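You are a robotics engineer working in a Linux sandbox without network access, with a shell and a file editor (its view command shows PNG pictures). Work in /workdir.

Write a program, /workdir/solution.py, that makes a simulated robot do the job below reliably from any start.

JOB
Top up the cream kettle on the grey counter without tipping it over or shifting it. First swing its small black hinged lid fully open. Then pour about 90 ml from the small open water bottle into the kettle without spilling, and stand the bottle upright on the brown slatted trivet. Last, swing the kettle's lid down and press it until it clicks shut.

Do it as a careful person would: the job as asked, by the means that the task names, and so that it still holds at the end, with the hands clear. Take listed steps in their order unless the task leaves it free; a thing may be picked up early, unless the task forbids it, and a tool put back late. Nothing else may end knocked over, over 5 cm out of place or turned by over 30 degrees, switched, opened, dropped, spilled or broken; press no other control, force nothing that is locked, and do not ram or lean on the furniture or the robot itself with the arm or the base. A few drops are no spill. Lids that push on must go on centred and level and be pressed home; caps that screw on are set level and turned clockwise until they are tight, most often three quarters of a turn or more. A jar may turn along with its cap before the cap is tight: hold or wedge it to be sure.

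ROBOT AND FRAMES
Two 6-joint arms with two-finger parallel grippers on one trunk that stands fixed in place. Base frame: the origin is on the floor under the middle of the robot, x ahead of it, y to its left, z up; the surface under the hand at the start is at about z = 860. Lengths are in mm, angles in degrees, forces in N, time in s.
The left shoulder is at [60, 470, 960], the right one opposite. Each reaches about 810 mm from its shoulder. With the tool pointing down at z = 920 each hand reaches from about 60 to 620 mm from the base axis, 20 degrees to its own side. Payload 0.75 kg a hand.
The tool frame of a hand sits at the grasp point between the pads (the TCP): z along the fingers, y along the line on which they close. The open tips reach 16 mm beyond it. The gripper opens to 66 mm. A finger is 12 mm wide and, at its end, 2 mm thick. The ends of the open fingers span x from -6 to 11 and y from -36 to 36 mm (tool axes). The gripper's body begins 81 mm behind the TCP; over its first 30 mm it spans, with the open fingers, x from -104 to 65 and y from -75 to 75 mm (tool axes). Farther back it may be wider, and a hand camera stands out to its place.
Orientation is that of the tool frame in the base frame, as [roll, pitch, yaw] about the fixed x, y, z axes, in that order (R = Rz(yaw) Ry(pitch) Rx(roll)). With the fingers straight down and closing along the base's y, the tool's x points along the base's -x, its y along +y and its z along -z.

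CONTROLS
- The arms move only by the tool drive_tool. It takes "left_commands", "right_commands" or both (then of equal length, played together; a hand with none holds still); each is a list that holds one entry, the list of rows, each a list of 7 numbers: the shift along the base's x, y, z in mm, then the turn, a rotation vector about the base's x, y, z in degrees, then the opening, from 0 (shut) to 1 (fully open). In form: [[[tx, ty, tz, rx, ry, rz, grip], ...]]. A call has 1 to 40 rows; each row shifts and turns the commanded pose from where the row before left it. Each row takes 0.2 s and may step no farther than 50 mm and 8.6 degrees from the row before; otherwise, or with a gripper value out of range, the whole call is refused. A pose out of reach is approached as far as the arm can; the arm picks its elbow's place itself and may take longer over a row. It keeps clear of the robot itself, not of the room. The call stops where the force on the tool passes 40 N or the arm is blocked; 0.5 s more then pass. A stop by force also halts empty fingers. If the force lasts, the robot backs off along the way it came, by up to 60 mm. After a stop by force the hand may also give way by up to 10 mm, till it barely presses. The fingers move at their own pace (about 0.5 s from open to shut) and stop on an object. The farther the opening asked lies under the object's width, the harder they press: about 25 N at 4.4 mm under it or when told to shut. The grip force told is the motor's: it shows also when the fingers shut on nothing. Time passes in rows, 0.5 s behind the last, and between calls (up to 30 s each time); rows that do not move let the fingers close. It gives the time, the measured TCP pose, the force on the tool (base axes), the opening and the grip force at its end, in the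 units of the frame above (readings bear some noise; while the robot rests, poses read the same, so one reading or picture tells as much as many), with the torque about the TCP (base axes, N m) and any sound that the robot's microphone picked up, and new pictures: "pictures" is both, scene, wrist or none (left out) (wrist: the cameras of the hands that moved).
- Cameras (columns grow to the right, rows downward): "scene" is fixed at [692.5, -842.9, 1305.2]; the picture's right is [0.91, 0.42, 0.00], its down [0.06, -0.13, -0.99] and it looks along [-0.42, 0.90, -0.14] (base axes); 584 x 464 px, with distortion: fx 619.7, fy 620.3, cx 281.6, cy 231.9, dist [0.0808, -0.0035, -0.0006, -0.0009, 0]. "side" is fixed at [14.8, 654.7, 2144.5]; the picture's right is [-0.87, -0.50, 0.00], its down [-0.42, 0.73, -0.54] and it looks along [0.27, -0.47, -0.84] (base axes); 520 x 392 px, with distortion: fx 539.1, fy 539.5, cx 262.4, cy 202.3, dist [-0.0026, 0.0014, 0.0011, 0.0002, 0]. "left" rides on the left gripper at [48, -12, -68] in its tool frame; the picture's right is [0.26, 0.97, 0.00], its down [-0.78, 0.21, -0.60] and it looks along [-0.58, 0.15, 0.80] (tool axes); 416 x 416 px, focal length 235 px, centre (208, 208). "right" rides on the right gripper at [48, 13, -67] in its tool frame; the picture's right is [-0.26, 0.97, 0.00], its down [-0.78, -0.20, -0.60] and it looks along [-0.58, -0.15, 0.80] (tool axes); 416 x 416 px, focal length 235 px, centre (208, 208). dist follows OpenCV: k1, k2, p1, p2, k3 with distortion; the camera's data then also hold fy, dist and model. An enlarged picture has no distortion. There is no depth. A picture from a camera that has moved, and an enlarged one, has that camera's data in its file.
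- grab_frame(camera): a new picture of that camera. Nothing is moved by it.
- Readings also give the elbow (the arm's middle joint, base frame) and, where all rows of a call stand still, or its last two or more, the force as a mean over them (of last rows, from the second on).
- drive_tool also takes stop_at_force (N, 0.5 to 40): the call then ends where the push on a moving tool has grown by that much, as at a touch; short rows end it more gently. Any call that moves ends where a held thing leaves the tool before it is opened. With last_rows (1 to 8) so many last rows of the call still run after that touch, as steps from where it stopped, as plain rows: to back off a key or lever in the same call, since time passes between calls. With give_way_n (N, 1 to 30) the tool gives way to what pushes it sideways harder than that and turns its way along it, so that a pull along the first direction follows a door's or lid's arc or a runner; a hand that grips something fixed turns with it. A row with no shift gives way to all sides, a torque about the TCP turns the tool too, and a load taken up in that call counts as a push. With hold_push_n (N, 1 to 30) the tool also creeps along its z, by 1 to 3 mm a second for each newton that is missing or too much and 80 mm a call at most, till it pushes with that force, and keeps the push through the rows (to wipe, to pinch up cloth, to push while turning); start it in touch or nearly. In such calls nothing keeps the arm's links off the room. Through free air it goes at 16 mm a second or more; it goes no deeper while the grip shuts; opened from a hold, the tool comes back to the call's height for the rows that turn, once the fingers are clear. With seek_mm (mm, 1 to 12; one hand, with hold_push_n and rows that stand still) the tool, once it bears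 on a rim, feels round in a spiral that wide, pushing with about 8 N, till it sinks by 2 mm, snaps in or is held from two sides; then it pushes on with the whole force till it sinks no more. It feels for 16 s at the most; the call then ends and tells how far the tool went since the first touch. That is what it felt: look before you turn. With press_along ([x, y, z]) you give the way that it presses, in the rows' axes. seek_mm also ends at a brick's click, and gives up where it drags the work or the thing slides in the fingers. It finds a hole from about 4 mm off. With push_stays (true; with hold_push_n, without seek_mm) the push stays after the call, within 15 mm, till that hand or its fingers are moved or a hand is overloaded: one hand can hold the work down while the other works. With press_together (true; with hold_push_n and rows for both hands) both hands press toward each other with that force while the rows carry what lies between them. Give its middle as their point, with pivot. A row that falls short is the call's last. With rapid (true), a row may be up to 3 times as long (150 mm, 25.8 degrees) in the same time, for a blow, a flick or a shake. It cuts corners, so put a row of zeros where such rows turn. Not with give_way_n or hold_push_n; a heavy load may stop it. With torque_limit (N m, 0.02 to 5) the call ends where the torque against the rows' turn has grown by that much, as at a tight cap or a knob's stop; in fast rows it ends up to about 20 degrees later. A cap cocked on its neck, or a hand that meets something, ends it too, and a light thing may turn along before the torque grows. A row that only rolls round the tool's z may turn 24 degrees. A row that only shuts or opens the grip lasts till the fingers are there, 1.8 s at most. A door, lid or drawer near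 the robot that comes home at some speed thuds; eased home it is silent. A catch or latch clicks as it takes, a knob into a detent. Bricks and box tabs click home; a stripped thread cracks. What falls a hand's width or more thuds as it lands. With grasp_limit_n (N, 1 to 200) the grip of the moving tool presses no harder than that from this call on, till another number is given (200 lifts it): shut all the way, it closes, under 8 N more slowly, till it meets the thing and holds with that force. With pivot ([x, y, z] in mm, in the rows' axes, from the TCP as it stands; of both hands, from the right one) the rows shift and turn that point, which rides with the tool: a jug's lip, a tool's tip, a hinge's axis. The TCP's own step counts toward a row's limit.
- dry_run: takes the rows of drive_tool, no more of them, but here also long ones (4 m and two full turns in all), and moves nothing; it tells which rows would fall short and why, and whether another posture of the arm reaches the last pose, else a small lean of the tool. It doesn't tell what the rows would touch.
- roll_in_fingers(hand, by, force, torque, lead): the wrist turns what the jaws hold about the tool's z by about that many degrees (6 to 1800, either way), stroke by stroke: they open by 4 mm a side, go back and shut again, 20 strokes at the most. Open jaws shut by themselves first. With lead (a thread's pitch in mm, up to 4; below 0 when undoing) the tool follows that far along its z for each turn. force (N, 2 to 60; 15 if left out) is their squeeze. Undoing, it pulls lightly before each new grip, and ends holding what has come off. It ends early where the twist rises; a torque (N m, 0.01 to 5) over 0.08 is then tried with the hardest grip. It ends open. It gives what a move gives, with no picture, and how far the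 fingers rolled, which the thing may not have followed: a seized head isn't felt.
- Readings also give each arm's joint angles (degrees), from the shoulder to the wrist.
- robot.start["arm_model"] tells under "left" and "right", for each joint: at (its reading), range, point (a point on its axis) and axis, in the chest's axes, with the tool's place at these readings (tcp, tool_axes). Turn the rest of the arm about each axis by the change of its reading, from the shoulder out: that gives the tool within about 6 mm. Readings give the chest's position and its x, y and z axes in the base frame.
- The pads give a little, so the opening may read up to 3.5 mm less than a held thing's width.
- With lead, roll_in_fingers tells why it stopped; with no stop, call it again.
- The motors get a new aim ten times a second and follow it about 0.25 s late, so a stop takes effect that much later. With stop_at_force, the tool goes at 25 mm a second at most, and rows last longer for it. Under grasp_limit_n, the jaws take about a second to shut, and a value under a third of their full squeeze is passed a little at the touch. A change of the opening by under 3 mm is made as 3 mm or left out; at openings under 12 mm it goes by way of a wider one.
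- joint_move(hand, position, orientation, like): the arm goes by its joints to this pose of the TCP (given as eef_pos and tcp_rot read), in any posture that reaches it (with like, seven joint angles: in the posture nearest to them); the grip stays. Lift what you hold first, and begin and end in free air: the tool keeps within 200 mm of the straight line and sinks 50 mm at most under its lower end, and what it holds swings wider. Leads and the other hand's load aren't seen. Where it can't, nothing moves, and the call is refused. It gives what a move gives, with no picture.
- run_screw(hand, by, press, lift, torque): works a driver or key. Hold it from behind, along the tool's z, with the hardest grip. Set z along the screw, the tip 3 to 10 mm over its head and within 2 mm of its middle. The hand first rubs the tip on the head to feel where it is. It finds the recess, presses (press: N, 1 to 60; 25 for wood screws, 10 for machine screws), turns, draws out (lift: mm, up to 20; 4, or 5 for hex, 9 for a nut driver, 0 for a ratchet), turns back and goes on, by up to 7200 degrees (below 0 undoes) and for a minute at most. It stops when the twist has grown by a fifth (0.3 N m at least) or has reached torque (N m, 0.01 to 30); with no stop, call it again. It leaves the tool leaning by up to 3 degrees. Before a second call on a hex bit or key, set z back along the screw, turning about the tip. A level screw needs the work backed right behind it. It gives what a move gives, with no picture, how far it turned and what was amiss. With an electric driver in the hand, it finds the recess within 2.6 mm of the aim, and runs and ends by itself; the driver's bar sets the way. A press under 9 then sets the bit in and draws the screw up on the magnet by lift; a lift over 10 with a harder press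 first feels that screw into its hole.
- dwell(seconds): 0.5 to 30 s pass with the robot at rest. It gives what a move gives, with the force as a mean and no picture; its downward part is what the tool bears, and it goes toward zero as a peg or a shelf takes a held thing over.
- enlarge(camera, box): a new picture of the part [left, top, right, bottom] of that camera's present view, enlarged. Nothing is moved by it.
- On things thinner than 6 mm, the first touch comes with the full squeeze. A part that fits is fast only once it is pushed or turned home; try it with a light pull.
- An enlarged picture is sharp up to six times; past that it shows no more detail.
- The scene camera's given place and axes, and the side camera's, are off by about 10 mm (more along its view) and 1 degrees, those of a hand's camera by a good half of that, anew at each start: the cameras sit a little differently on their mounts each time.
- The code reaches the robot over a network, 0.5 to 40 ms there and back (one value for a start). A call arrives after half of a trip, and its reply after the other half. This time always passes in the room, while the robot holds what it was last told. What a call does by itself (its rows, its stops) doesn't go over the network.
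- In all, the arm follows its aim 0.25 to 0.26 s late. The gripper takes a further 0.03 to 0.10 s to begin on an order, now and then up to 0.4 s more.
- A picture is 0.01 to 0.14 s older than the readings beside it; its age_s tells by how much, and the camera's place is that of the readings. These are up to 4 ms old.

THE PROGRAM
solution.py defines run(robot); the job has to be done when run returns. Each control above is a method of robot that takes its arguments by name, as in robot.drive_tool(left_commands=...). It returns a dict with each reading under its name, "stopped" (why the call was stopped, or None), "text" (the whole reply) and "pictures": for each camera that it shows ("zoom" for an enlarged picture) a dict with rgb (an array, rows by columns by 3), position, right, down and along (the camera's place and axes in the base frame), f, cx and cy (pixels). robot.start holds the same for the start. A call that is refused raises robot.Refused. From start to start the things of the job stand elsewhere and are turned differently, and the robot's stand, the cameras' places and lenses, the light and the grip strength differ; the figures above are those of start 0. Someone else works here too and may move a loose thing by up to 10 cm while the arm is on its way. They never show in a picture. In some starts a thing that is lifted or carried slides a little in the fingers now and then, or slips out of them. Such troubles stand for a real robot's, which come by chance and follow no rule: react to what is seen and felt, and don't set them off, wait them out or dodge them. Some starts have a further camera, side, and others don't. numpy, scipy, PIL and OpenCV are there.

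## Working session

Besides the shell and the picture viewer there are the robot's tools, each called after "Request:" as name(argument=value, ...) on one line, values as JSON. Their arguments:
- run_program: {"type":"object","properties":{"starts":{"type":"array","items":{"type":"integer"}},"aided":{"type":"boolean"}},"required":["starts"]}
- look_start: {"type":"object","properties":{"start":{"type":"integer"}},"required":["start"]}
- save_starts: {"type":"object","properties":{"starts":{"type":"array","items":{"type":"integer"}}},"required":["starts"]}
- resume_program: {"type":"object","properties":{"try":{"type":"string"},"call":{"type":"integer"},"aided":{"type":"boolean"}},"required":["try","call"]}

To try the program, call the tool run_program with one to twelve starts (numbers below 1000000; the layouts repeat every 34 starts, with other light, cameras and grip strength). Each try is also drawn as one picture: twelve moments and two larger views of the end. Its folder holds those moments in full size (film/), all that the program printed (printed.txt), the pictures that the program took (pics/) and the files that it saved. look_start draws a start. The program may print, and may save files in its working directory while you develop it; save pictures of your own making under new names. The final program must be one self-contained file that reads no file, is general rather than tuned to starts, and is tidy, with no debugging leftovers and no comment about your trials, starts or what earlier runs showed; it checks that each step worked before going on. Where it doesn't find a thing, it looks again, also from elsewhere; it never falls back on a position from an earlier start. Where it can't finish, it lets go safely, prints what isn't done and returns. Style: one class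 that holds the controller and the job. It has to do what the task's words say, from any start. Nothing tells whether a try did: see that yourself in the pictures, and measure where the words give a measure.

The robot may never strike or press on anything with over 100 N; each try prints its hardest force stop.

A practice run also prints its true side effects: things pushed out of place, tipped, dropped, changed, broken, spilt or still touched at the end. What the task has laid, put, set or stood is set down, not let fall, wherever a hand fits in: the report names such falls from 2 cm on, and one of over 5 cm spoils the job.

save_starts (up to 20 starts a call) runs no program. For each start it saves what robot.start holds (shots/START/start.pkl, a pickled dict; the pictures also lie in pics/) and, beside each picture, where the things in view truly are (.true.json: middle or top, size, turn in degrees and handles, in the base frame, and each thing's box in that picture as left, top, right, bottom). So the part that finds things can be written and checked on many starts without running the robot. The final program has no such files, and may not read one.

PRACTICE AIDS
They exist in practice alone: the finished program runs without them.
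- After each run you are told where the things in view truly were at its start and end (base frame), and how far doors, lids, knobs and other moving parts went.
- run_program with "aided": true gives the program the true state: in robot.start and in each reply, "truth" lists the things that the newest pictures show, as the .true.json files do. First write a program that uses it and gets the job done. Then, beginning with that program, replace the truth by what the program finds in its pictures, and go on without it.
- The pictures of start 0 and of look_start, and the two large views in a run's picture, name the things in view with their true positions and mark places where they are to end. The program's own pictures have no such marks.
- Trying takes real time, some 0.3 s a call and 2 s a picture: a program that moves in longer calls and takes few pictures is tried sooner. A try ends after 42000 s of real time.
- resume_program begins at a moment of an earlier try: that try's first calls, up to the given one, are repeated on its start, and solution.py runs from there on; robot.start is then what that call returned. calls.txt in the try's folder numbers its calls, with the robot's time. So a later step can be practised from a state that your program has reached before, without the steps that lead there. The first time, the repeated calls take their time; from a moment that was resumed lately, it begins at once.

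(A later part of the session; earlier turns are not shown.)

View /tmp/m.png

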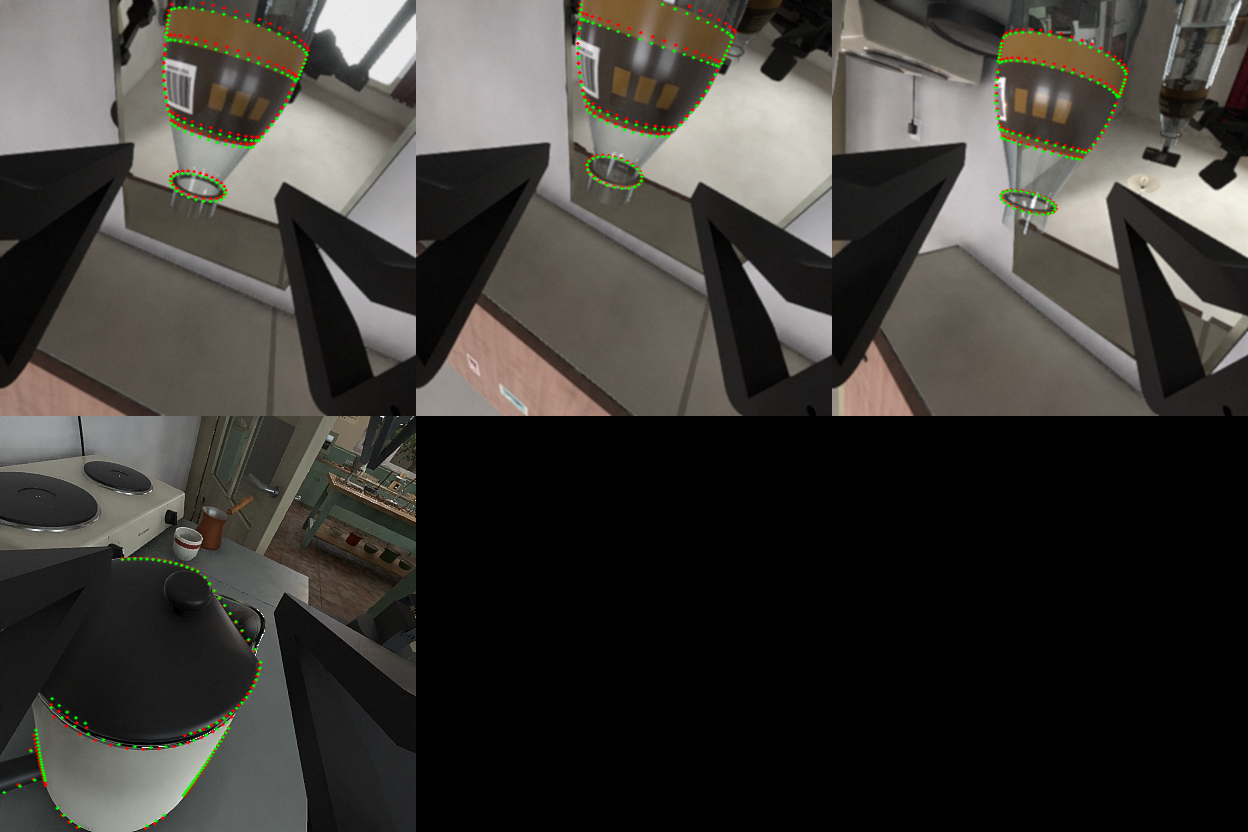

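```bash
cd /workdir; ls; ls src dev runs; wc -l src/*.py dev/*.py; cat dev/build.sh; nproc; free -g
```

```text
dev
pics
runs
shots
solution.py
src
start0
dev:
build.sh
dbg.py
e1.py
e2.py
e3.py
e4.py
f1.py
f2.py
f3.py
f4.py
kin.py
mont.py
off.py
rect.py
trk.py
x1.py
x2.py
x3.py
x4.py
x5.py
x6.py
x7.py
x8.py

runs:
003_start5
004_start5
005_start0
005_start13
006_start1
007_start1
008_start13
009_start13
010_start13
011_start0
011_start13
011_start3
012_start8
013_start0
013_start13
013_start3
014_start0
014_start3
015_start22
015_start56
015_start90
016_start0
016_start90
017_start0
017_start90
018_start90
019_start90
020_start90
021_start90
022_start34
022_start36
023_start36
023_start42
023_start47

src:
10_head.py
20_shapes.py
30_ctl.py
40_see.py
45_find.py
50_lid.py
60_bottle.py
70_job.py
   302 src/10_head.py
   298 src/20_shapes.py
   299 src/30_ctl.py
   194 src/40_see.py
   157 src/45_find.py
   187 src/50_lid.py
   280 src/60_bottle.py
    35 src/70_job.py
   102 dev/dbg.py
    19 dev/e1.py
    22 dev/e2.py
    13 dev/e3.py
    17 dev/e4.py
    18 dev/f1.py
    45 dev/f2.py
    25 dev/f3.py
    42 dev/f4.py
   113 dev/kin.py
    15 dev/mont.py
    26 dev/off.py
    21 dev/rect.py
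   136 dev/trk.py
    33 dev/x1.py
    20 dev/x2.py
    62 dev/x3.py
     6 dev/x4.py
    23 dev/x5.py
    18 dev/x6.py
     9 dev/x7.py
    15 dev/x8.py
  2552 total
#!/bin/bash
# usage: build.sh [extra dev files...]  (class parts, then run(), then dev overrides)
cd /workdir; cat src/[0-9]*.py "$@" > solution.py; python3 -m py_compile solution.py && rm -rf __pycache__ && wc -l solution.py
2
               total        used        free      shared  buff/cache   available
Mem:               3           0           3           0           0           3
Swap:              0           0           0
```

```bash
cd /workdir; cat src/10_head.py
```

```text
"""Tops up a kettle: opens its lid, pours 90 ml from a bottle, puts the bottle on a trivet, shuts the lid.

All sensing is done with the two hand cameras. Outline models of the fingers, the kettle and the
bottle are fitted to their pictures; the fits place the things and also calibrate the arms.
Lengths are in mm and angles in degrees.
"""
import math
import warnings
from functools import partial
from itertools import product

import cv2
import numpy as np
from scipy.ndimage import maximum_filter1d
from scipy.spatial.distance import cdist
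from scipy.spatial.transform import Rotation

POUR_ML = 90.0
POUR_TOLERANCE = 5.0
POUR_TIME = 12.0                                 # seconds for each helping
FLOW = 0.0025                                    # ml a second, for each squared ml beyond the brim
MAX_TILT = 103.0
COUNTER_Z = 860.0
UP = np.array([0.0, 0.0, 1.0])

HANDS = ("left", "right")
OTHER = {"left": "right", "right": "left"}
JOINT_SIGN = {"left": np.array([-1, 1, 1, -1, 1, -1.0]), "right": np.ones(6)}
JOINT_LOW = np.array([-170, -100, 20, -168, -100, -168.0])
JOINT_HIGH = np.array([170, 65, 165, 168, 120, 168.0])
UPPER_ARM = np.array([60.0, 0.0, 300.0])
FOREARM = 300.0
HAND_LENGTH = 199.7
SOFTNESS = np.array([1.33, 0.215, 0.25, 5.7, 1.55, 5.7])   # of the joints, degrees per N m
FULL_OPENING = 66.0
PAD_X = 2.6                                      # the pads' middle in the tool frame

# Kettle frame: origin under the body's axis, x toward the handle.
HINGE = np.array([58.0, 0.0, 199.0])
KNOB = np.array([-16.0, 0.0, 222.4])
RIM_Z = 196.0
LID_AJAR = 2.8                                   # resting on its catch
LID_OPEN = 82.0
LID_GRIP_OPENING = 42.0
KNOB_HOLD = np.array([PAD_X, 0.0, 8.5])          # where a pinched knob lies in the tool frame

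# Bottle frame: origin under its axis. Outer radius by height.
BOTTLE_Z = np.array([0.0, 5.0, 127.0, 138.0, 145.0, 160.0, 190.0, 208.0])
BOTTLE_R = np.array([28.0, 31.0, 31.0, 30.2, 28.6, 23.2, 13.5, 13.5])
LIP = (11.0, 208.0)                              # radius and height of the edge that the water runs over
WATER_RADIUS = 30.0
LEVELS = np.arange(4.0, 112.0, 0.25)             # water levels that can be read, below the label
GRIP_HEIGHT = 96.0
BOTTLE_HOLD = np.array([PAD_X, 0.0, -7.0])       # where a held bottle's axis crosses the pads
BOTTLE_SQUEEZE = 20.0
GRIP_PITCHES = (0, 8, 18)
CARRY_HEIGHT = 45.0
TRIVET_TOP = 8.0

WORK_AREA = ((250, -420), (720, 540))

LIGHT, DARK, ORANGE, LINE = range(4)             # what lies on the inner side of an outline


class Trouble(Exception):
    """A step of the job can't be done."""


class Slipped(Exception):
    """The bottle has left the fingers."""


# ---------------------------------------------------------------- geometry

def vec(*values):
    return np.array(values, float)


def unit(v):
    v = np.asarray(v, float)
    return v / np.maximum(np.linalg.norm(v, axis=-1, keepdims=True), 1e-9)


def dot(a, b):
    return np.sum(np.asarray(a) * b, axis=-1)


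def turn(axis, angle):
    """Rotation matrices about a coordinate axis (0, 1 or 2), for one angle or an array of them."""
    angle = np.radians(angle)
    i, j = (axis + 1) % 3, (axis + 2) % 3
    R = np.zeros(np.shape(angle) + (3, 3))
    R[..., axis, axis] = 1
    R[..., i, i] = R[..., j, j] = np.cos(angle)
    R[..., j, i] = np.sin(angle)
    R[..., i, j] = -np.sin(angle)
    return R


def from_rotvec(v):
    return Rotation.from_rotvec(v, degrees=True).as_matrix()


def to_rotvec(R):
    return Rotation.from_matrix(R).as_rotvec(degrees=True)


def apply(R, v):
    return np.einsum("...ij,...j->...i", R, v)


def transpose(R):
    return np.swapaxes(R, -1, -2)


def swing(a, b):
    """The shortest rotation that takes direction a to direction b."""
    axis = np.cross(unit(a), unit(b))
    return from_rotvec(unit(axis) * math.degrees(math.atan2(np.linalg.norm(axis), unit(a) @ unit(b))))


def heading(v):
    return np.degrees(np.arctan2(v[..., 1], v[..., 0]))


def direction(azimuth, elevation=0.0):
    a, e = np.broadcast_arrays(np.radians(azimuth), np.radians(elevation))
    return np.stack([np.cos(a) * np.cos(e), np.sin(a) * np.cos(e), np.sin(e)], -1)


def wrap(angle):
    return (angle + 180.0) % 360.0 - 180.0


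def grid(*axes):
    """All combinations of the given values, one flat array for each axis."""
    return [a.ravel().astype(float) for a in np.meshgrid(*axes, indexing="ij")]


def lid_pose(angle):
    """Rotation and shift that take points of the shut lid to the lid at this angle (kettle frame)."""
    R = turn(1, angle)
    return R, HINGE - apply(R, HINGE)


def knob_grip(angle, azimuth, lean):
    """Tool axes, and the knob's place, for a pinch that leans from the lid's normal (kettle frame)."""
    R, t = lid_pose(angle)
    return R @ turn(2, azimuth) @ turn(1, 180.0 - lean), apply(R, KNOB) + t


def lever_grip(azimuth):
    """A pinch with the fingers' edges lying on the shut lid: tool axes (kettle frame), the knob's
    place in the tool frame, and how far behind the knob the fingers bear."""
    axes = turn(1, 6.0) @ turn(2, azimuth) @ turn(1, 108.7) @ turn(2, 180.0)
    back, side = grid(np.arange(0, 66, 3), (1, -1))
    edges = np.c_[-2.27 - 0.339 * back, side * (11.4 + 0.088 * back), 16.66 - back]
    hold = vec(PAD_X, 0, -9 if abs(azimuth) < 110 else 1)
    for _ in range(3):
        P = KNOB + (edges - hold) @ axes.T
        gaps = P[:, 2] - 209 + 8 * (np.hypot(P[:, 0], P[:, 1]) / 58) ** 2
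        hold[0] += gaps.min() / axes[2, 0]
    return axes, hold, P[gaps.argmin(), 0] - KNOB[0]


def bottle_grip(pitch):
    """The bottle's pose in the tool frame, for a tool that points down by pitch."""
    R = turn(1, 90.0 + pitch).T
    return R, BOTTLE_HOLD - GRIP_HEIGHT * R[:, 2]


def pour_poses(opening, azimuth, side, tilts):
    """Poses of the bottle that tilts toward azimuth over the kettle's opening, held from azimuth + side."""
    toward = direction(azimuth)
    back, height = np.interp(tilts, (0, 65), (150, 14)), np.interp(tilts, (0, 30, 60, 80, 95, 110), (160, 135, 80, 46, 32, 26))
    tilted = turn(2, azimuth) @ turn(1, tilts)
    lip = opening - back[..., None] * toward + height[..., None] * UP
    return tilted @ turn(2, side), lip - tilted @ vec(LIP[0], 0, LIP[1])


def water_below(tilt, level=None):
    """Millilitres in the bottle up to a level on its axis; without one, all that it holds at this tilt."""
    z, (sine, cosine) = np.arange(0.5, LIP[1]), (math.sin(math.radians(tilt)), math.cos(math.radians(tilt)))
    radius = np.interp(z, BOTTLE_Z, BOTTLE_R) - 0.5
    surface = LIP[1] * cosine - LIP[0] * sine if level is None else level * cosine
    u = np.clip((z * cosine - surface) / (radius * sine + 0.3), -1, 1)
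    return float((radius ** 2 * (np.arccos(u) - u * np.sqrt(1 - u ** 2))).sum() / 1000)


def pouring_tilt(volume, amount):
    """The tilt at which this amount of the volume runs out in POUR_TIME. The flow goes with the square
    of what the bottle holds beyond its brim."""
    excess = (amount + math.sqrt(amount ** 2 + 4 * amount / (FLOW * POUR_TIME))) / 2
    tilts = np.arange(MAX_TILT, 55, -0.5)
    return float(np.interp(volume - excess, [water_below(tilt) for tilt in tilts], tilts))


# ---------------------------------------------------------------- arm model

def forward(shoulder, q):
    """Tool position and rotation, elbow and wrist for joint angles q (..., 6)."""
    q = np.asarray(q, float)
    base = turn(2, q[..., 0])
    elbow = shoulder + apply(base @ turn(1, q[..., 1]), UPPER_ARM)
    fore = base @ turn(1, q[..., 1] + q[..., 2])
    wrist = elbow + FOREARM * fore[..., 2]
    R = fore @ turn(2, q[..., 3]) @ turn(1, q[..., 4]) @ turn(2, q[..., 5])
    return wrist + HAND_LENGTH * R[..., 2], R, elbow, wrist


def inverse(shoulder, p, R, branch):
    """Joint angles for tool poses; branch is the sign of the wrist's bend. NaN where out of reach."""
    w = p - HAND_LENGTH * R[..., 2] - shoulder
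    d, upper = np.linalg.norm(w, axis=-1), np.linalg.norm(UPPER_ARM)
    crank = math.degrees(math.atan2(UPPER_ARM[0], UPPER_ARM[2]))
    with np.errstate(invalid="ignore"):
        lift = np.degrees(np.arccos((upper ** 2 + d ** 2 - FOREARM ** 2) / (2 * upper * d)))
        bend = np.degrees(np.arccos((d ** 2 - upper ** 2 - FOREARM ** 2) / (2 * upper * FOREARM)))
    q1 = heading(w)
    q2 = np.degrees(np.arctan2(np.hypot(w[..., 0], w[..., 1]), w[..., 2])) - lift - crank
    q3 = bend + crank
    M = transpose(turn(2, q1) @ turn(1, q2 + q3)) @ R
    q4 = np.degrees(np.arctan2(branch * M[..., 1, 2], branch * M[..., 0, 2]))
    q5 = branch * np.degrees(np.arccos(np.clip(M[..., 2, 2], -1, 1)))
    q6 = np.degrees(np.arctan2(branch * M[..., 2, 1], -branch * M[..., 2, 0]))
    return np.stack([q1, q2, q3, q4, q5, q6], -1)


def joint_room(q):
    """How far the joints are from their nearest limit; negative where beyond it or out of reach."""
    return np.nan_to_num(np.minimum(q - JOINT_LOW, JOINT_HIGH - q).min(-1), nan=-99.0)


def gravity_load(q, payload=0.0):
    """Torque of gravity on each joint, in N m."""
    p, R, elbow, wrist = forward(np.zeros(3), q)
    base = turn(2, q[0])
    fore = base @ turn(1, q[1] + q[2])
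    axes = np.array([UP, base[:, 1], base[:, 1], fore[:, 2], (fore @ turn(2, q[3]))[:, 1], R[:, 2]])
    pivots = np.array([0 * UP, 0 * UP, elbow, wrist, wrist, wrist])
    masses = ((0.8, 0.68 * elbow, 1), (0.73, elbow + 0.57 * (wrist - elbow), 2),
              (0.72, wrist + R @ vec(-10, 0, 91), 5), (payload, p, 5))
    return sum(dot(np.cross(centre - pivots, -9.81e-3 * mass * UP), axes) * (np.arange(6) <= last)
               for mass, centre, last in masses)


def hand_spheres(opening):
    """Spheres (x, y, z, radius) in the tool frame that cover the fingers, then the rest of the hand."""
    fingers = []
    for side in (1, -1):
        for back in (1, 12, 24, 38, 52, 66, 80):
            k, y = min(back, 66), opening / 2
            fingers += [(-1 - 0.34 * k, side * (y + 2 + 0.09 * k), 16 - back, 2),
                        (6.5 + 0.24 * k, side * (y + 2 + 0.09 * k), 16 - back, 2),
                        (PAD_X, side * (y + 1 + 0.38 * k), 16 - back, 2)]
    body = [(x, y, -97, 19) for x in (-13, 13) for y in (-60, -30, 0, 30, 60)]
    body += [(52, -10, -78, 15), (52, 10, -78, 15), (-85, 0, -122, 40), (-42, 0, -130, 26),
             (0, 0, -130, 38), (0, 0, -165, 33), (0, 0, -200, 38)]
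    return np.array(fingers, float), np.array(body, float)


def solid_distance(radial, axial):
    """Distance from a cylinder-like solid, given the distances from its wall and from its ends."""
    return np.hypot(np.maximum(radial, 0), np.maximum(axial, 0)) + np.minimum(np.maximum(radial, axial), 0)


def kettle_distance(P):
    """Distance of points in the kettle frame from its body, spout, handle, hinge and switch."""
    x, y, z = np.moveaxis(P, -1, 0)
    parts = [solid_distance(np.hypot(x, y) - (81 - 0.105 * np.clip(z, 0, RIM_Z)), z - RIM_Z - 2),
             solid_distance(np.abs(y) - 11, np.maximum(np.abs(x - 100) - 40, np.abs(z - 114) - 79))]
    for centre, radius in (((-68, 0, 186), 14), ((62, 0, 202), 11), ((50, -85, 20), 28)):
        parts.append(np.linalg.norm(P - centre, axis=-1) - radius)
    return np.minimum.reduce(parts)


def lid_distance(P, angle, knob=True):
    """Distance of points in the kettle frame from the lid at this angle."""
    R, t = lid_pose(angle)
    P = apply(transpose(R), P - t)
    radius = np.hypot(P[..., 0], P[..., 1])
    top = 209 - 8 * np.minimum(radius / 58, 1) ** 2
    d = solid_distance(np.maximum(radius - 59, -44 - P[..., 0]), np.maximum(P[..., 2] - top, 193 - P[..., 2]))
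    return np.minimum(d, np.linalg.norm(P - KNOB + 3 * UP, axis=-1) - 12) if knob else d


def bottle_distance(P):
    """Distance of points in the bottle frame from the bottle."""
    radius = np.maximum(np.interp(P[..., 2], BOTTLE_Z, BOTTLE_R), 17)
    return solid_distance(np.hypot(P[..., 0], P[..., 1]) - radius, np.abs(P[..., 2] - 104) - 104)


def room_distance(P):
    """Distance from the counter and from the zones along the walls and beside the work area."""
    x, y, z = np.moveaxis(P, -1, 0)
    return np.minimum.reduce([
        z - COUNTER_Z - TRIVET_TOP - 4, 735 - x,
        solid_distance(520 - x, 1440 - z),
        solid_distance(np.maximum(440 - x, 520 - y), z - 1200),
        solid_distance(np.maximum(300 - x, 560 - y), z - 940),
        solid_distance(np.maximum(440 - x, y + 380), z - 985),
        solid_distance(np.hypot(x + 60, y) - 110, z - 2000)])
```

```bash
cd /workdir; cat src/20_shapes.py
```

```text
# ---------------------------------------------------------------- outline models
# Each model takes the camera's place in the thing's frame and returns outline points, their
# outward normals, the kind of each edge and whether it can be seen from there.

def ring(radius, z, angle):
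    return np.stack(np.broadcast_arrays(radius * np.cos(angle), radius * np.sin(angle), z), -1)


def crease(P, tangent, outward, eye, kind, seen=True):
    N = unit(np.cross(tangent, P - eye))
    return P, N * np.where(dot(N, outward) < 0, -1, 1)[:, None], np.full(len(P), kind), np.ones(len(P), bool) & seen


def hoop(radius, z, slope, eye, kind, upward, angles, facing=0.1):
    """The near side of a level circle on a turned surface whose radius grows by slope with height."""
    P = ring(radius, z, angles)
    seen = dot(unit(ring(1, -slope, angles)), unit(eye - P)) > facing
    return crease(P, ring(1, 0, angles + np.pi / 2), upward * ring(slope, 1, angles), eye, kind, seen)


def flanks(radius, z, slope, eye, kind):
    """Both side contours of a turned surface."""
    cosine = (radius + slope * (eye[2] - z)) / max(math.hypot(eye[0], eye[1]), 1e-6)
    half = np.arccos(np.clip(cosine, -1, 1))
    angles = math.atan2(eye[1], eye[0]) + np.r_[half, -half]
    radius, z, slope, cosine = (np.tile(a, 2) for a in np.broadcast_arrays(radius, z, slope, cosine))
    return ring(radius, z, angles), unit(ring(1, -slope, angles)), np.full(len(z), kind), np.abs(cosine) < 0.95


def around(count):
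    return np.arange(count) * 2 * np.pi / count


def joined(parts):
    return [np.concatenate(column) for column in zip(*parts)]


def finger_outline(eye, opening=FULL_OPENING):
    parts, y = [], opening / 2
    for side in (1, -1):
        k, m, n = np.linspace(2, 45, 18), np.linspace(2, 36, 18), np.linspace(-1, 6.3, 8)
        lines = ((np.c_[-2.27 - 0.339 * k, side * (y + 0.088 * k), 16.66 - k], vec(-1, 0, 0)),
                 (np.c_[7.56 + 0.211 * m, side * (y + 2.12 + 0.407 * m), 16.66 - m], vec(1, side, 0)),
                 (np.c_[n, side * y + 0 * n, 16.66 + 0 * n], UP))
        parts += [crease(P, np.gradient(P, axis=0), outward, eye, DARK) for P, outward in lines]
    return joined(parts)


def kettle_radius(z):
    s = (z - 14.6) / 179.7
    return 79.0 - 19.2 * s + 4.0 * s * (1 - s)


def handle_curve():
    def corner(a, b, c, count):
        s = np.linspace(0, 1, count, endpoint=False)[:, None]
        return (1 - s) ** 2 * a + 2 * s * (1 - s) * b + s ** 2 * c
    a, b, c, d = vec(66, 0, 175.8), vec(121.6, 0, 180.9), vec(129.2, 0, 47.9), vec(82, 0, 47.3)
    b0, b1, c0, c1 = b - 35.7 * unit(b - a), b + 35.7 * unit(c - b), c - 28.6 * unit(c - b), c + 28.6 * unit(d - c)
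    return np.vstack([np.linspace(a, b0, 4, endpoint=False), corner(b0, b, b1, 9),
                      np.linspace(b1, c0, 9, endpoint=False), corner(c0, c, c1, 8), np.linspace(c1, d, 3)])


def knob_outline(eye):
    across = unit(np.cross(eye - KNOB, UP + vec(1e-6, 0, 0)))
    angles = around(16)[:, None]
    N = np.cos(angles) * across + np.sin(angles) * np.cross(across, unit(eye - KNOB))
    size = vec(11.7, 11.7, 4.0)
    P = KNOB + size * unit(size * N)
    behind = P + (P - eye) * ((P[:, 2] - 201) / np.maximum(eye[2] - P[:, 2], 1))[:, None]
    return P, N, np.full(16, DARK), (np.hypot(behind[:, 0], behind[:, 1]) > 64) & (N[:, 2] > -0.6)


def lid_outline(eye, angle):
    """The lid's edge and its knob, at this angle (kettle frame)."""
    R, t = lid_pose(angle)
    eye = R.T @ (eye - t)
    angles = np.radians(np.linspace(-137, 137, 70 if np.linalg.norm(eye - KNOB) < 200 else 46))
    P, outward = ring(58.5, 199.3, angles), ring(1, 0, angles)
    view = unit(eye - P)
    seen = (np.abs(view[:, 2]) > 0.3) & ((dot(view, outward) < 0.25 * view[:, 2]) | ((angle > 20) & (P[:, 0] < 35)))
    parts = [crease(P, ring(1, 0, angles + np.pi / 2), outward, eye, DARK, seen & (P[:, 0] < 55))]
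    P = np.linspace((-44.5, -32, 200), (-44.5, 32, 200), 10)
    parts.append(crease(P, vec(0, 1, 0), vec(-1, 0, 0), eye, DARK, np.abs(unit(eye - P)[:, 2]) > 0.5))
    P, N, kind, seen = joined(parts + [knob_outline(eye)] * bool(unit(eye - KNOB)[2] > -0.2))
    return P @ R.T + t, N @ R.T, kind, seen


def kettle_fittings(eye):
    """The outlines of the handle and of the water gauge."""
    C = handle_curve()
    across = np.cross(unit(np.gradient(C, axis=0)), unit(C - eye))
    parts = [(C + 11.1 * N, N, np.full(len(C), DARK), np.linalg.norm(across, axis=1) > 0.5)
             for N in (unit(across), -unit(across))]
    z, gauge = np.linspace(28, 136, 12), math.radians(-101.7)
    for side, end in ((1, 142.2), (-1, 21.6)):
        angles = gauge + side * 12.4 / kettle_radius(z)
        P = ring(kettle_radius(z), z, angles)
        parts.append(crease(P, np.gradient(P, axis=0), side * ring(1, 0, angles + np.pi / 2), eye, DARK,
                            dot(unit(ring(1, 0.1, angles)), unit(eye - P)) > 0.3))
        parts.append(hoop(kettle_radius(end), end, -0.1, eye, DARK, side,
                          gauge + vec(-8, 0, 8) / kettle_radius(end), 0.3))
    return parts


def kettle_outline(eye, lid=0.0, fittings=True):
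    """lid is the lid's angle, or None to leave the lid out."""
    z = np.linspace(24, 164, 24)
    parts = [flanks(kettle_radius(z), z, kettle_radius(z + 0.5) - kettle_radius(z - 0.5), eye, LIGHT),
             hoop(79.0, 14.6, -0.08, eye, LIGHT, -1, around(60), 0.05),
             hoop(78.3, 0.6, 0.0, eye, DARK, -1, around(60), 0.05),
             hoop(59.8, 194.3, -0.1, eye, LIGHT, 1, np.radians(np.linspace(-125, 125, 44)) if fittings else around(60), 0.05)]
    parts += kettle_fittings(eye) if fittings else []
    parts += [] if lid is None else [lid_outline(eye, lid)]
    P, N, kind, seen = joined(parts)
    sight = P[:, None] + unit(eye - P)[:, None] * np.linspace(8, 260, 22)[:, None]
    inside = (np.abs(sight[..., 2] - 100) < 100) & (np.hypot(sight[..., 0], sight[..., 1]) < 76.5 - 0.1 * sight[..., 2])
    if fittings:
        inside |= (np.linalg.norm(sight - (-58, 0, 178), axis=-1) < 24) & (P[:, 2:] < 170)
    if lid is not None:
        inside |= (lid_distance(sight, lid, knob=False) < 1) & (P[:, 2:] < RIM_Z)
    return P, N, kind, seen & ~inside.any(1)


def bottle_outline(eye):
    z = np.linspace(130, 154, 8)
    radius = partial(np.interp, xp=BOTTLE_Z, fp=BOTTLE_R)
    parts = [hoop(31.4, 116.8, 0, eye, ORANGE, -1, around(48)), hoop(31.0, 126.9, 0, eye, ORANGE, 1, around(48)),
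             hoop(24.9, 155.4, -0.4, eye, ORANGE, -1, around(36)), hoop(23.2, 159.4, -0.4, eye, ORANGE, 1, around(36)),
             flanks(31.4, np.linspace(118, 125.5, 6), 0.0, eye, ORANGE),
             flanks(radius(z), z, (radius(z + 2) - radius(z - 2)) / 4, eye, DARK),
             hoop(29.0, -0.3, 0, eye, LINE, -1, around(36), 0.25)]
    angles = around(24)
    C = ring(15.4, 191.9, angles)
    across = np.cross(ring(1, 0, angles + np.pi / 2), unit(C - eye))
    N = unit(across) * np.where(dot(across, ring(1, 0, angles)) < 0, -1, 1)[:, None]
    parts.append((C + 1.3 * N, N, np.full(24, ORANGE), np.linalg.norm(across, axis=1) > 0.2))
    return joined(parts)


def trivet_pattern(yaw, pixel):
    """The trivet from above, its frame and slats as ones; rows go along x."""
    steps = np.arange(-120, 120.1, 1.0)
    x, y, _ = np.abs((np.c_[tuple(grid(steps, steps, [0]))] @ turn(2, yaw)).T)
    edge = solid_distance(x - 62, y - 52) - 24
    pattern = (edge < 0) & ((edge > -6) | (np.abs(y % 34 - 17) < 8))
    size = int(240 / pixel) + 1
    return cv2.resize(pattern.reshape(len(steps), -1).astype(np.float32), (size, size), interpolation=cv2.INTER_AREA)


# ---------------------------------------------------------------- pictures
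# A view is a dict: a picture with its lens data, feature images, the camera's pose and a mask of the fingers.

def feature_images(rgb):
    smooth = cv2.GaussianBlur(np.asarray(rgb, np.float32), (0, 0), 0.7)
    grey = smooth.mean(2)
    return [grey, -grey, 2.0 * (smooth[..., 0] - smooth[..., 2]), 2.5 * (cv2.GaussianBlur(grey, (0, 0), 2.0) - grey)]


def sample(image, uv):
    flat = (np.reshape(uv, (-1, 2)) - 0.5).astype(np.float32)
    padded = np.pad(flat, ((0, -len(flat) % 1024), (0, 0))).reshape(-1, 1024, 2)
    values = cv2.remap(image, padded, None, cv2.INTER_LINEAR, borderMode=cv2.BORDER_REPLICATE)
    return values.reshape((-1,) + image.shape[2:])[:len(flat)].reshape(np.shape(uv)[:-1] + image.shape[2:])


def pixels(view, X):
    """Pixel positions of points given in the camera's frame."""
    return X[..., :2] / np.maximum(X[..., 2:], 1.0) * view["f"] + view["centre"]


def to_camera(view, P):
    return (P - view["eye"]) @ view["axes"]


def in_picture(view, uv):
    """Whether these pixels lie in the picture and are not covered by the fingers."""
    height, width = view["free"].shape
    return ((uv > 3) & (uv < (width - 3, height - 3))).all(-1) & (sample(view["free"], uv) > 0.5)


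def outline_in_view(view, model, R, t):
    """The visible outline of a model at pose R, t in the camera's frame: points, pixels, normals, kinds."""
    P, N, kind, seen = model(-R.T @ t)
    X = P @ R.T + t
    uv = pixels(view, X)
    seen = seen & (X[:, 2] > 15) & in_picture(view, uv)
    return X[seen], uv[seen], unit((N @ R.T)[seen, :2]), kind[seen]


def edge_strength(images, uv, normal, kind, width):
    """Contrast across edges at uv (points by trials by 2), positive where it is of the expected kind."""
    strength = np.zeros(uv.shape[:2], np.float32)
    for k in np.unique(kind):
        at, step = uv[kind == k], width * normal[kind == k, None]
        strength[kind == k] = (sample(images[k], at) if k == LINE else
                               sample(images[k], at - step) - sample(images[k], at + step))
    return strength


def outline_scores(view, model, R, t, shifts, width):
    """How well an outline lies on edges of about this width (pixels), for each shift in the camera's frame."""
    X, _, normal, kind = outline_in_view(view, model, R, t)
    if len(X) < 20:
        return np.zeros(len(shifts))
    width = round(max(width, 1.0))
    if width not in view["blurred"]:
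        view["blurred"][width] = [cv2.GaussianBlur(image, (0, 0), 0.6 * width) for image in view["images"]]
    uv = pixels(view, X[:, None] + shifts)
    strength = edge_strength(view["blurred"][width], uv, normal, kind, width) * in_picture(view, uv)
    return np.tanh(strength / 25).sum(0) / math.sqrt(len(X))


def fit_outline(view, model, R, t, reaches, middle, slack=(4.0, 30.0)):
    """Fits a model's pose in the camera's frame to the edges within each of the reaches (pixels) in turn.

    slack is how far the first pose may be off (degrees, mm). The result holds the pose, its
    information matrix (turn about middle in radians, then shift) and the share of edges that match.
    """
    first_R, first_middle = R, R @ middle + t
    prior = np.diag(np.repeat([math.radians(slack[0]), slack[1]], 3) ** -2.0)
    for reach in reaches:
        X, uv, normal, kind = outline_in_view(view, model, R, t)
        if len(X) < 20:
            return None
        offsets = np.arange(-reach - 0.5, reach + 0.6, 0.5)
        strength = edge_strength(view["images"], uv[:, None] + offsets[:, None] * normal[:, None], normal, kind, 1.0)
        inner = strength[:, 1:-1]
        peaks = (inner >= strength[:, :-2]) & (inner > strength[:, 2:]) & (inner > 3)
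        merit = peaks * np.sqrt(np.abs(inner)) * np.exp(-0.5 * (offsets[1:-1] / reach) ** 2)
        best, rows = merit.argmax(1) + 1, np.arange(len(X))
        before, peak, after = (strength[rows, best + k] for k in (-1, 0, 1))
        trust = peaks.any(1) * np.clip(peak / 15, 0, 1)
        gap = offsets[best] + np.clip(0.25 * (before - after) / np.minimum(before - 2 * peak + after, -1e-6), -1, 1)
        centre = R @ middle + t
        pull = view["f"] / X[:, 2:] * np.c_[normal, -dot(normal, X[:, :2] / X[:, 2:])]
        J = np.c_[np.cross(X - centre, pull), pull]
        drift = np.r_[np.radians(to_rotvec(R @ first_R.T)), centre - first_middle]
        step, scale = np.zeros(6), max(0.5, reach / 4)
        for _ in range(5):
            weight = trust / (1 + ((gap - J @ step) / scale) ** 2) ** 2 / (2 * scale) ** 2
            information = J.T @ (J * weight[:, None])
            step = np.linalg.solve(information + prior, J.T @ (weight * gap) - prior @ drift)
        R = from_rotvec(np.degrees(step[:3])) @ R
        t = centre + step[3:] - R @ middle
    matched = trust * (np.abs(gap - J @ step) < 2.2 * scale)
    return {"R": R, "t": t, "middle": middle, "information": information,
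            "quality": float(matched.mean()), "support": float(matched.sum())}


def best_fit(fits):
    return max(fits, key=lambda fit: fit["support"] * fit["quality"], default=None)


def lid_in_view(view, R, t):
    """The score and angle of the lid's best match, for a kettle at pose R, t in the camera's frame."""
    results = []
    for angle in np.r_[np.arange(-1.5, 5, 0.25), np.arange(76, 87, 1.0)]:
        X, uv, normal, kind = outline_in_view(view, partial(lid_outline, angle=angle), R, t)
        strength = edge_strength(view["images"], uv[:, None], normal, kind, 1.5) if len(X) else np.zeros(1)
        results.append((np.tanh(strength / 25).sum() / max(len(X), 12), angle))
    return max(results)


def level_scores(view, R, t):
    """How plainly the rim of a water surface shows at each of LEVELS, for a bottle at pose R, t in the
    camera's frame. Refraction adds other arcs, so the near and the far half of the rim both count."""
    smooth = cv2.GaussianBlur(np.sqrt(np.asarray(view["rgb"], np.float32).mean(2) + 10), (0, 0), 0.9)
    gy, gx = np.gradient(smooth)
    tensor = cv2.GaussianBlur(np.dstack([gx * gx, gx * gy, gy * gy]), (0, 0), 1.0)
    up = view["axes"][2]
    across = unit(np.cross(up, t))
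    halves = []
    for side in (1, -1):
        angles = np.radians(np.linspace(18, 162, 50))[:, None]
        rim = WATER_RADIUS * (np.cos(angles) * across + side * np.sin(angles) * np.cross(up, across))
        uv = pixels(view, t + LEVELS[:, None, None] * R[:, 2] + rim)
        u, v = np.moveaxis(unit(np.gradient(uv, axis=1)), -1, 0)
        xx, xy, yy = np.moveaxis(sample(tensor, uv), -1, 0)
        aligned = ((xx - yy) * (v * v - u * u) - 4 * xy * u * v) / (xx + yy + 2 * np.median(xx + yy) + 0.002)
        halves.append((aligned * in_picture(view, uv)).mean(1))
    return np.mean(halves, 0) + np.min(halves, 0)


def agreed_level(profiles):
    """The water level that the views' scores agree on, or None while it isn't plain."""
    if len(profiles) < 3:
        return None
    profiles = np.array(profiles)
    total = maximum_filter1d(profiles, 7, axis=1).mean(0)
    near = np.abs(LEVELS - LEVELS[total.argmax()]) < 2.6
    heights, peaks = profiles[:, near].max(1), LEVELS[near][profiles[:, near].argmax(1)]
    rival = total[np.abs(LEVELS - LEVELS[total.argmax()]) > 4].max()
    if (heights > 0.3).sum() < 2 or total.max() < rival + 0.36 / len(profiles):
        return None
    return float(np.average(peaks, weights=np.maximum(heights, 0) ** 2))
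```

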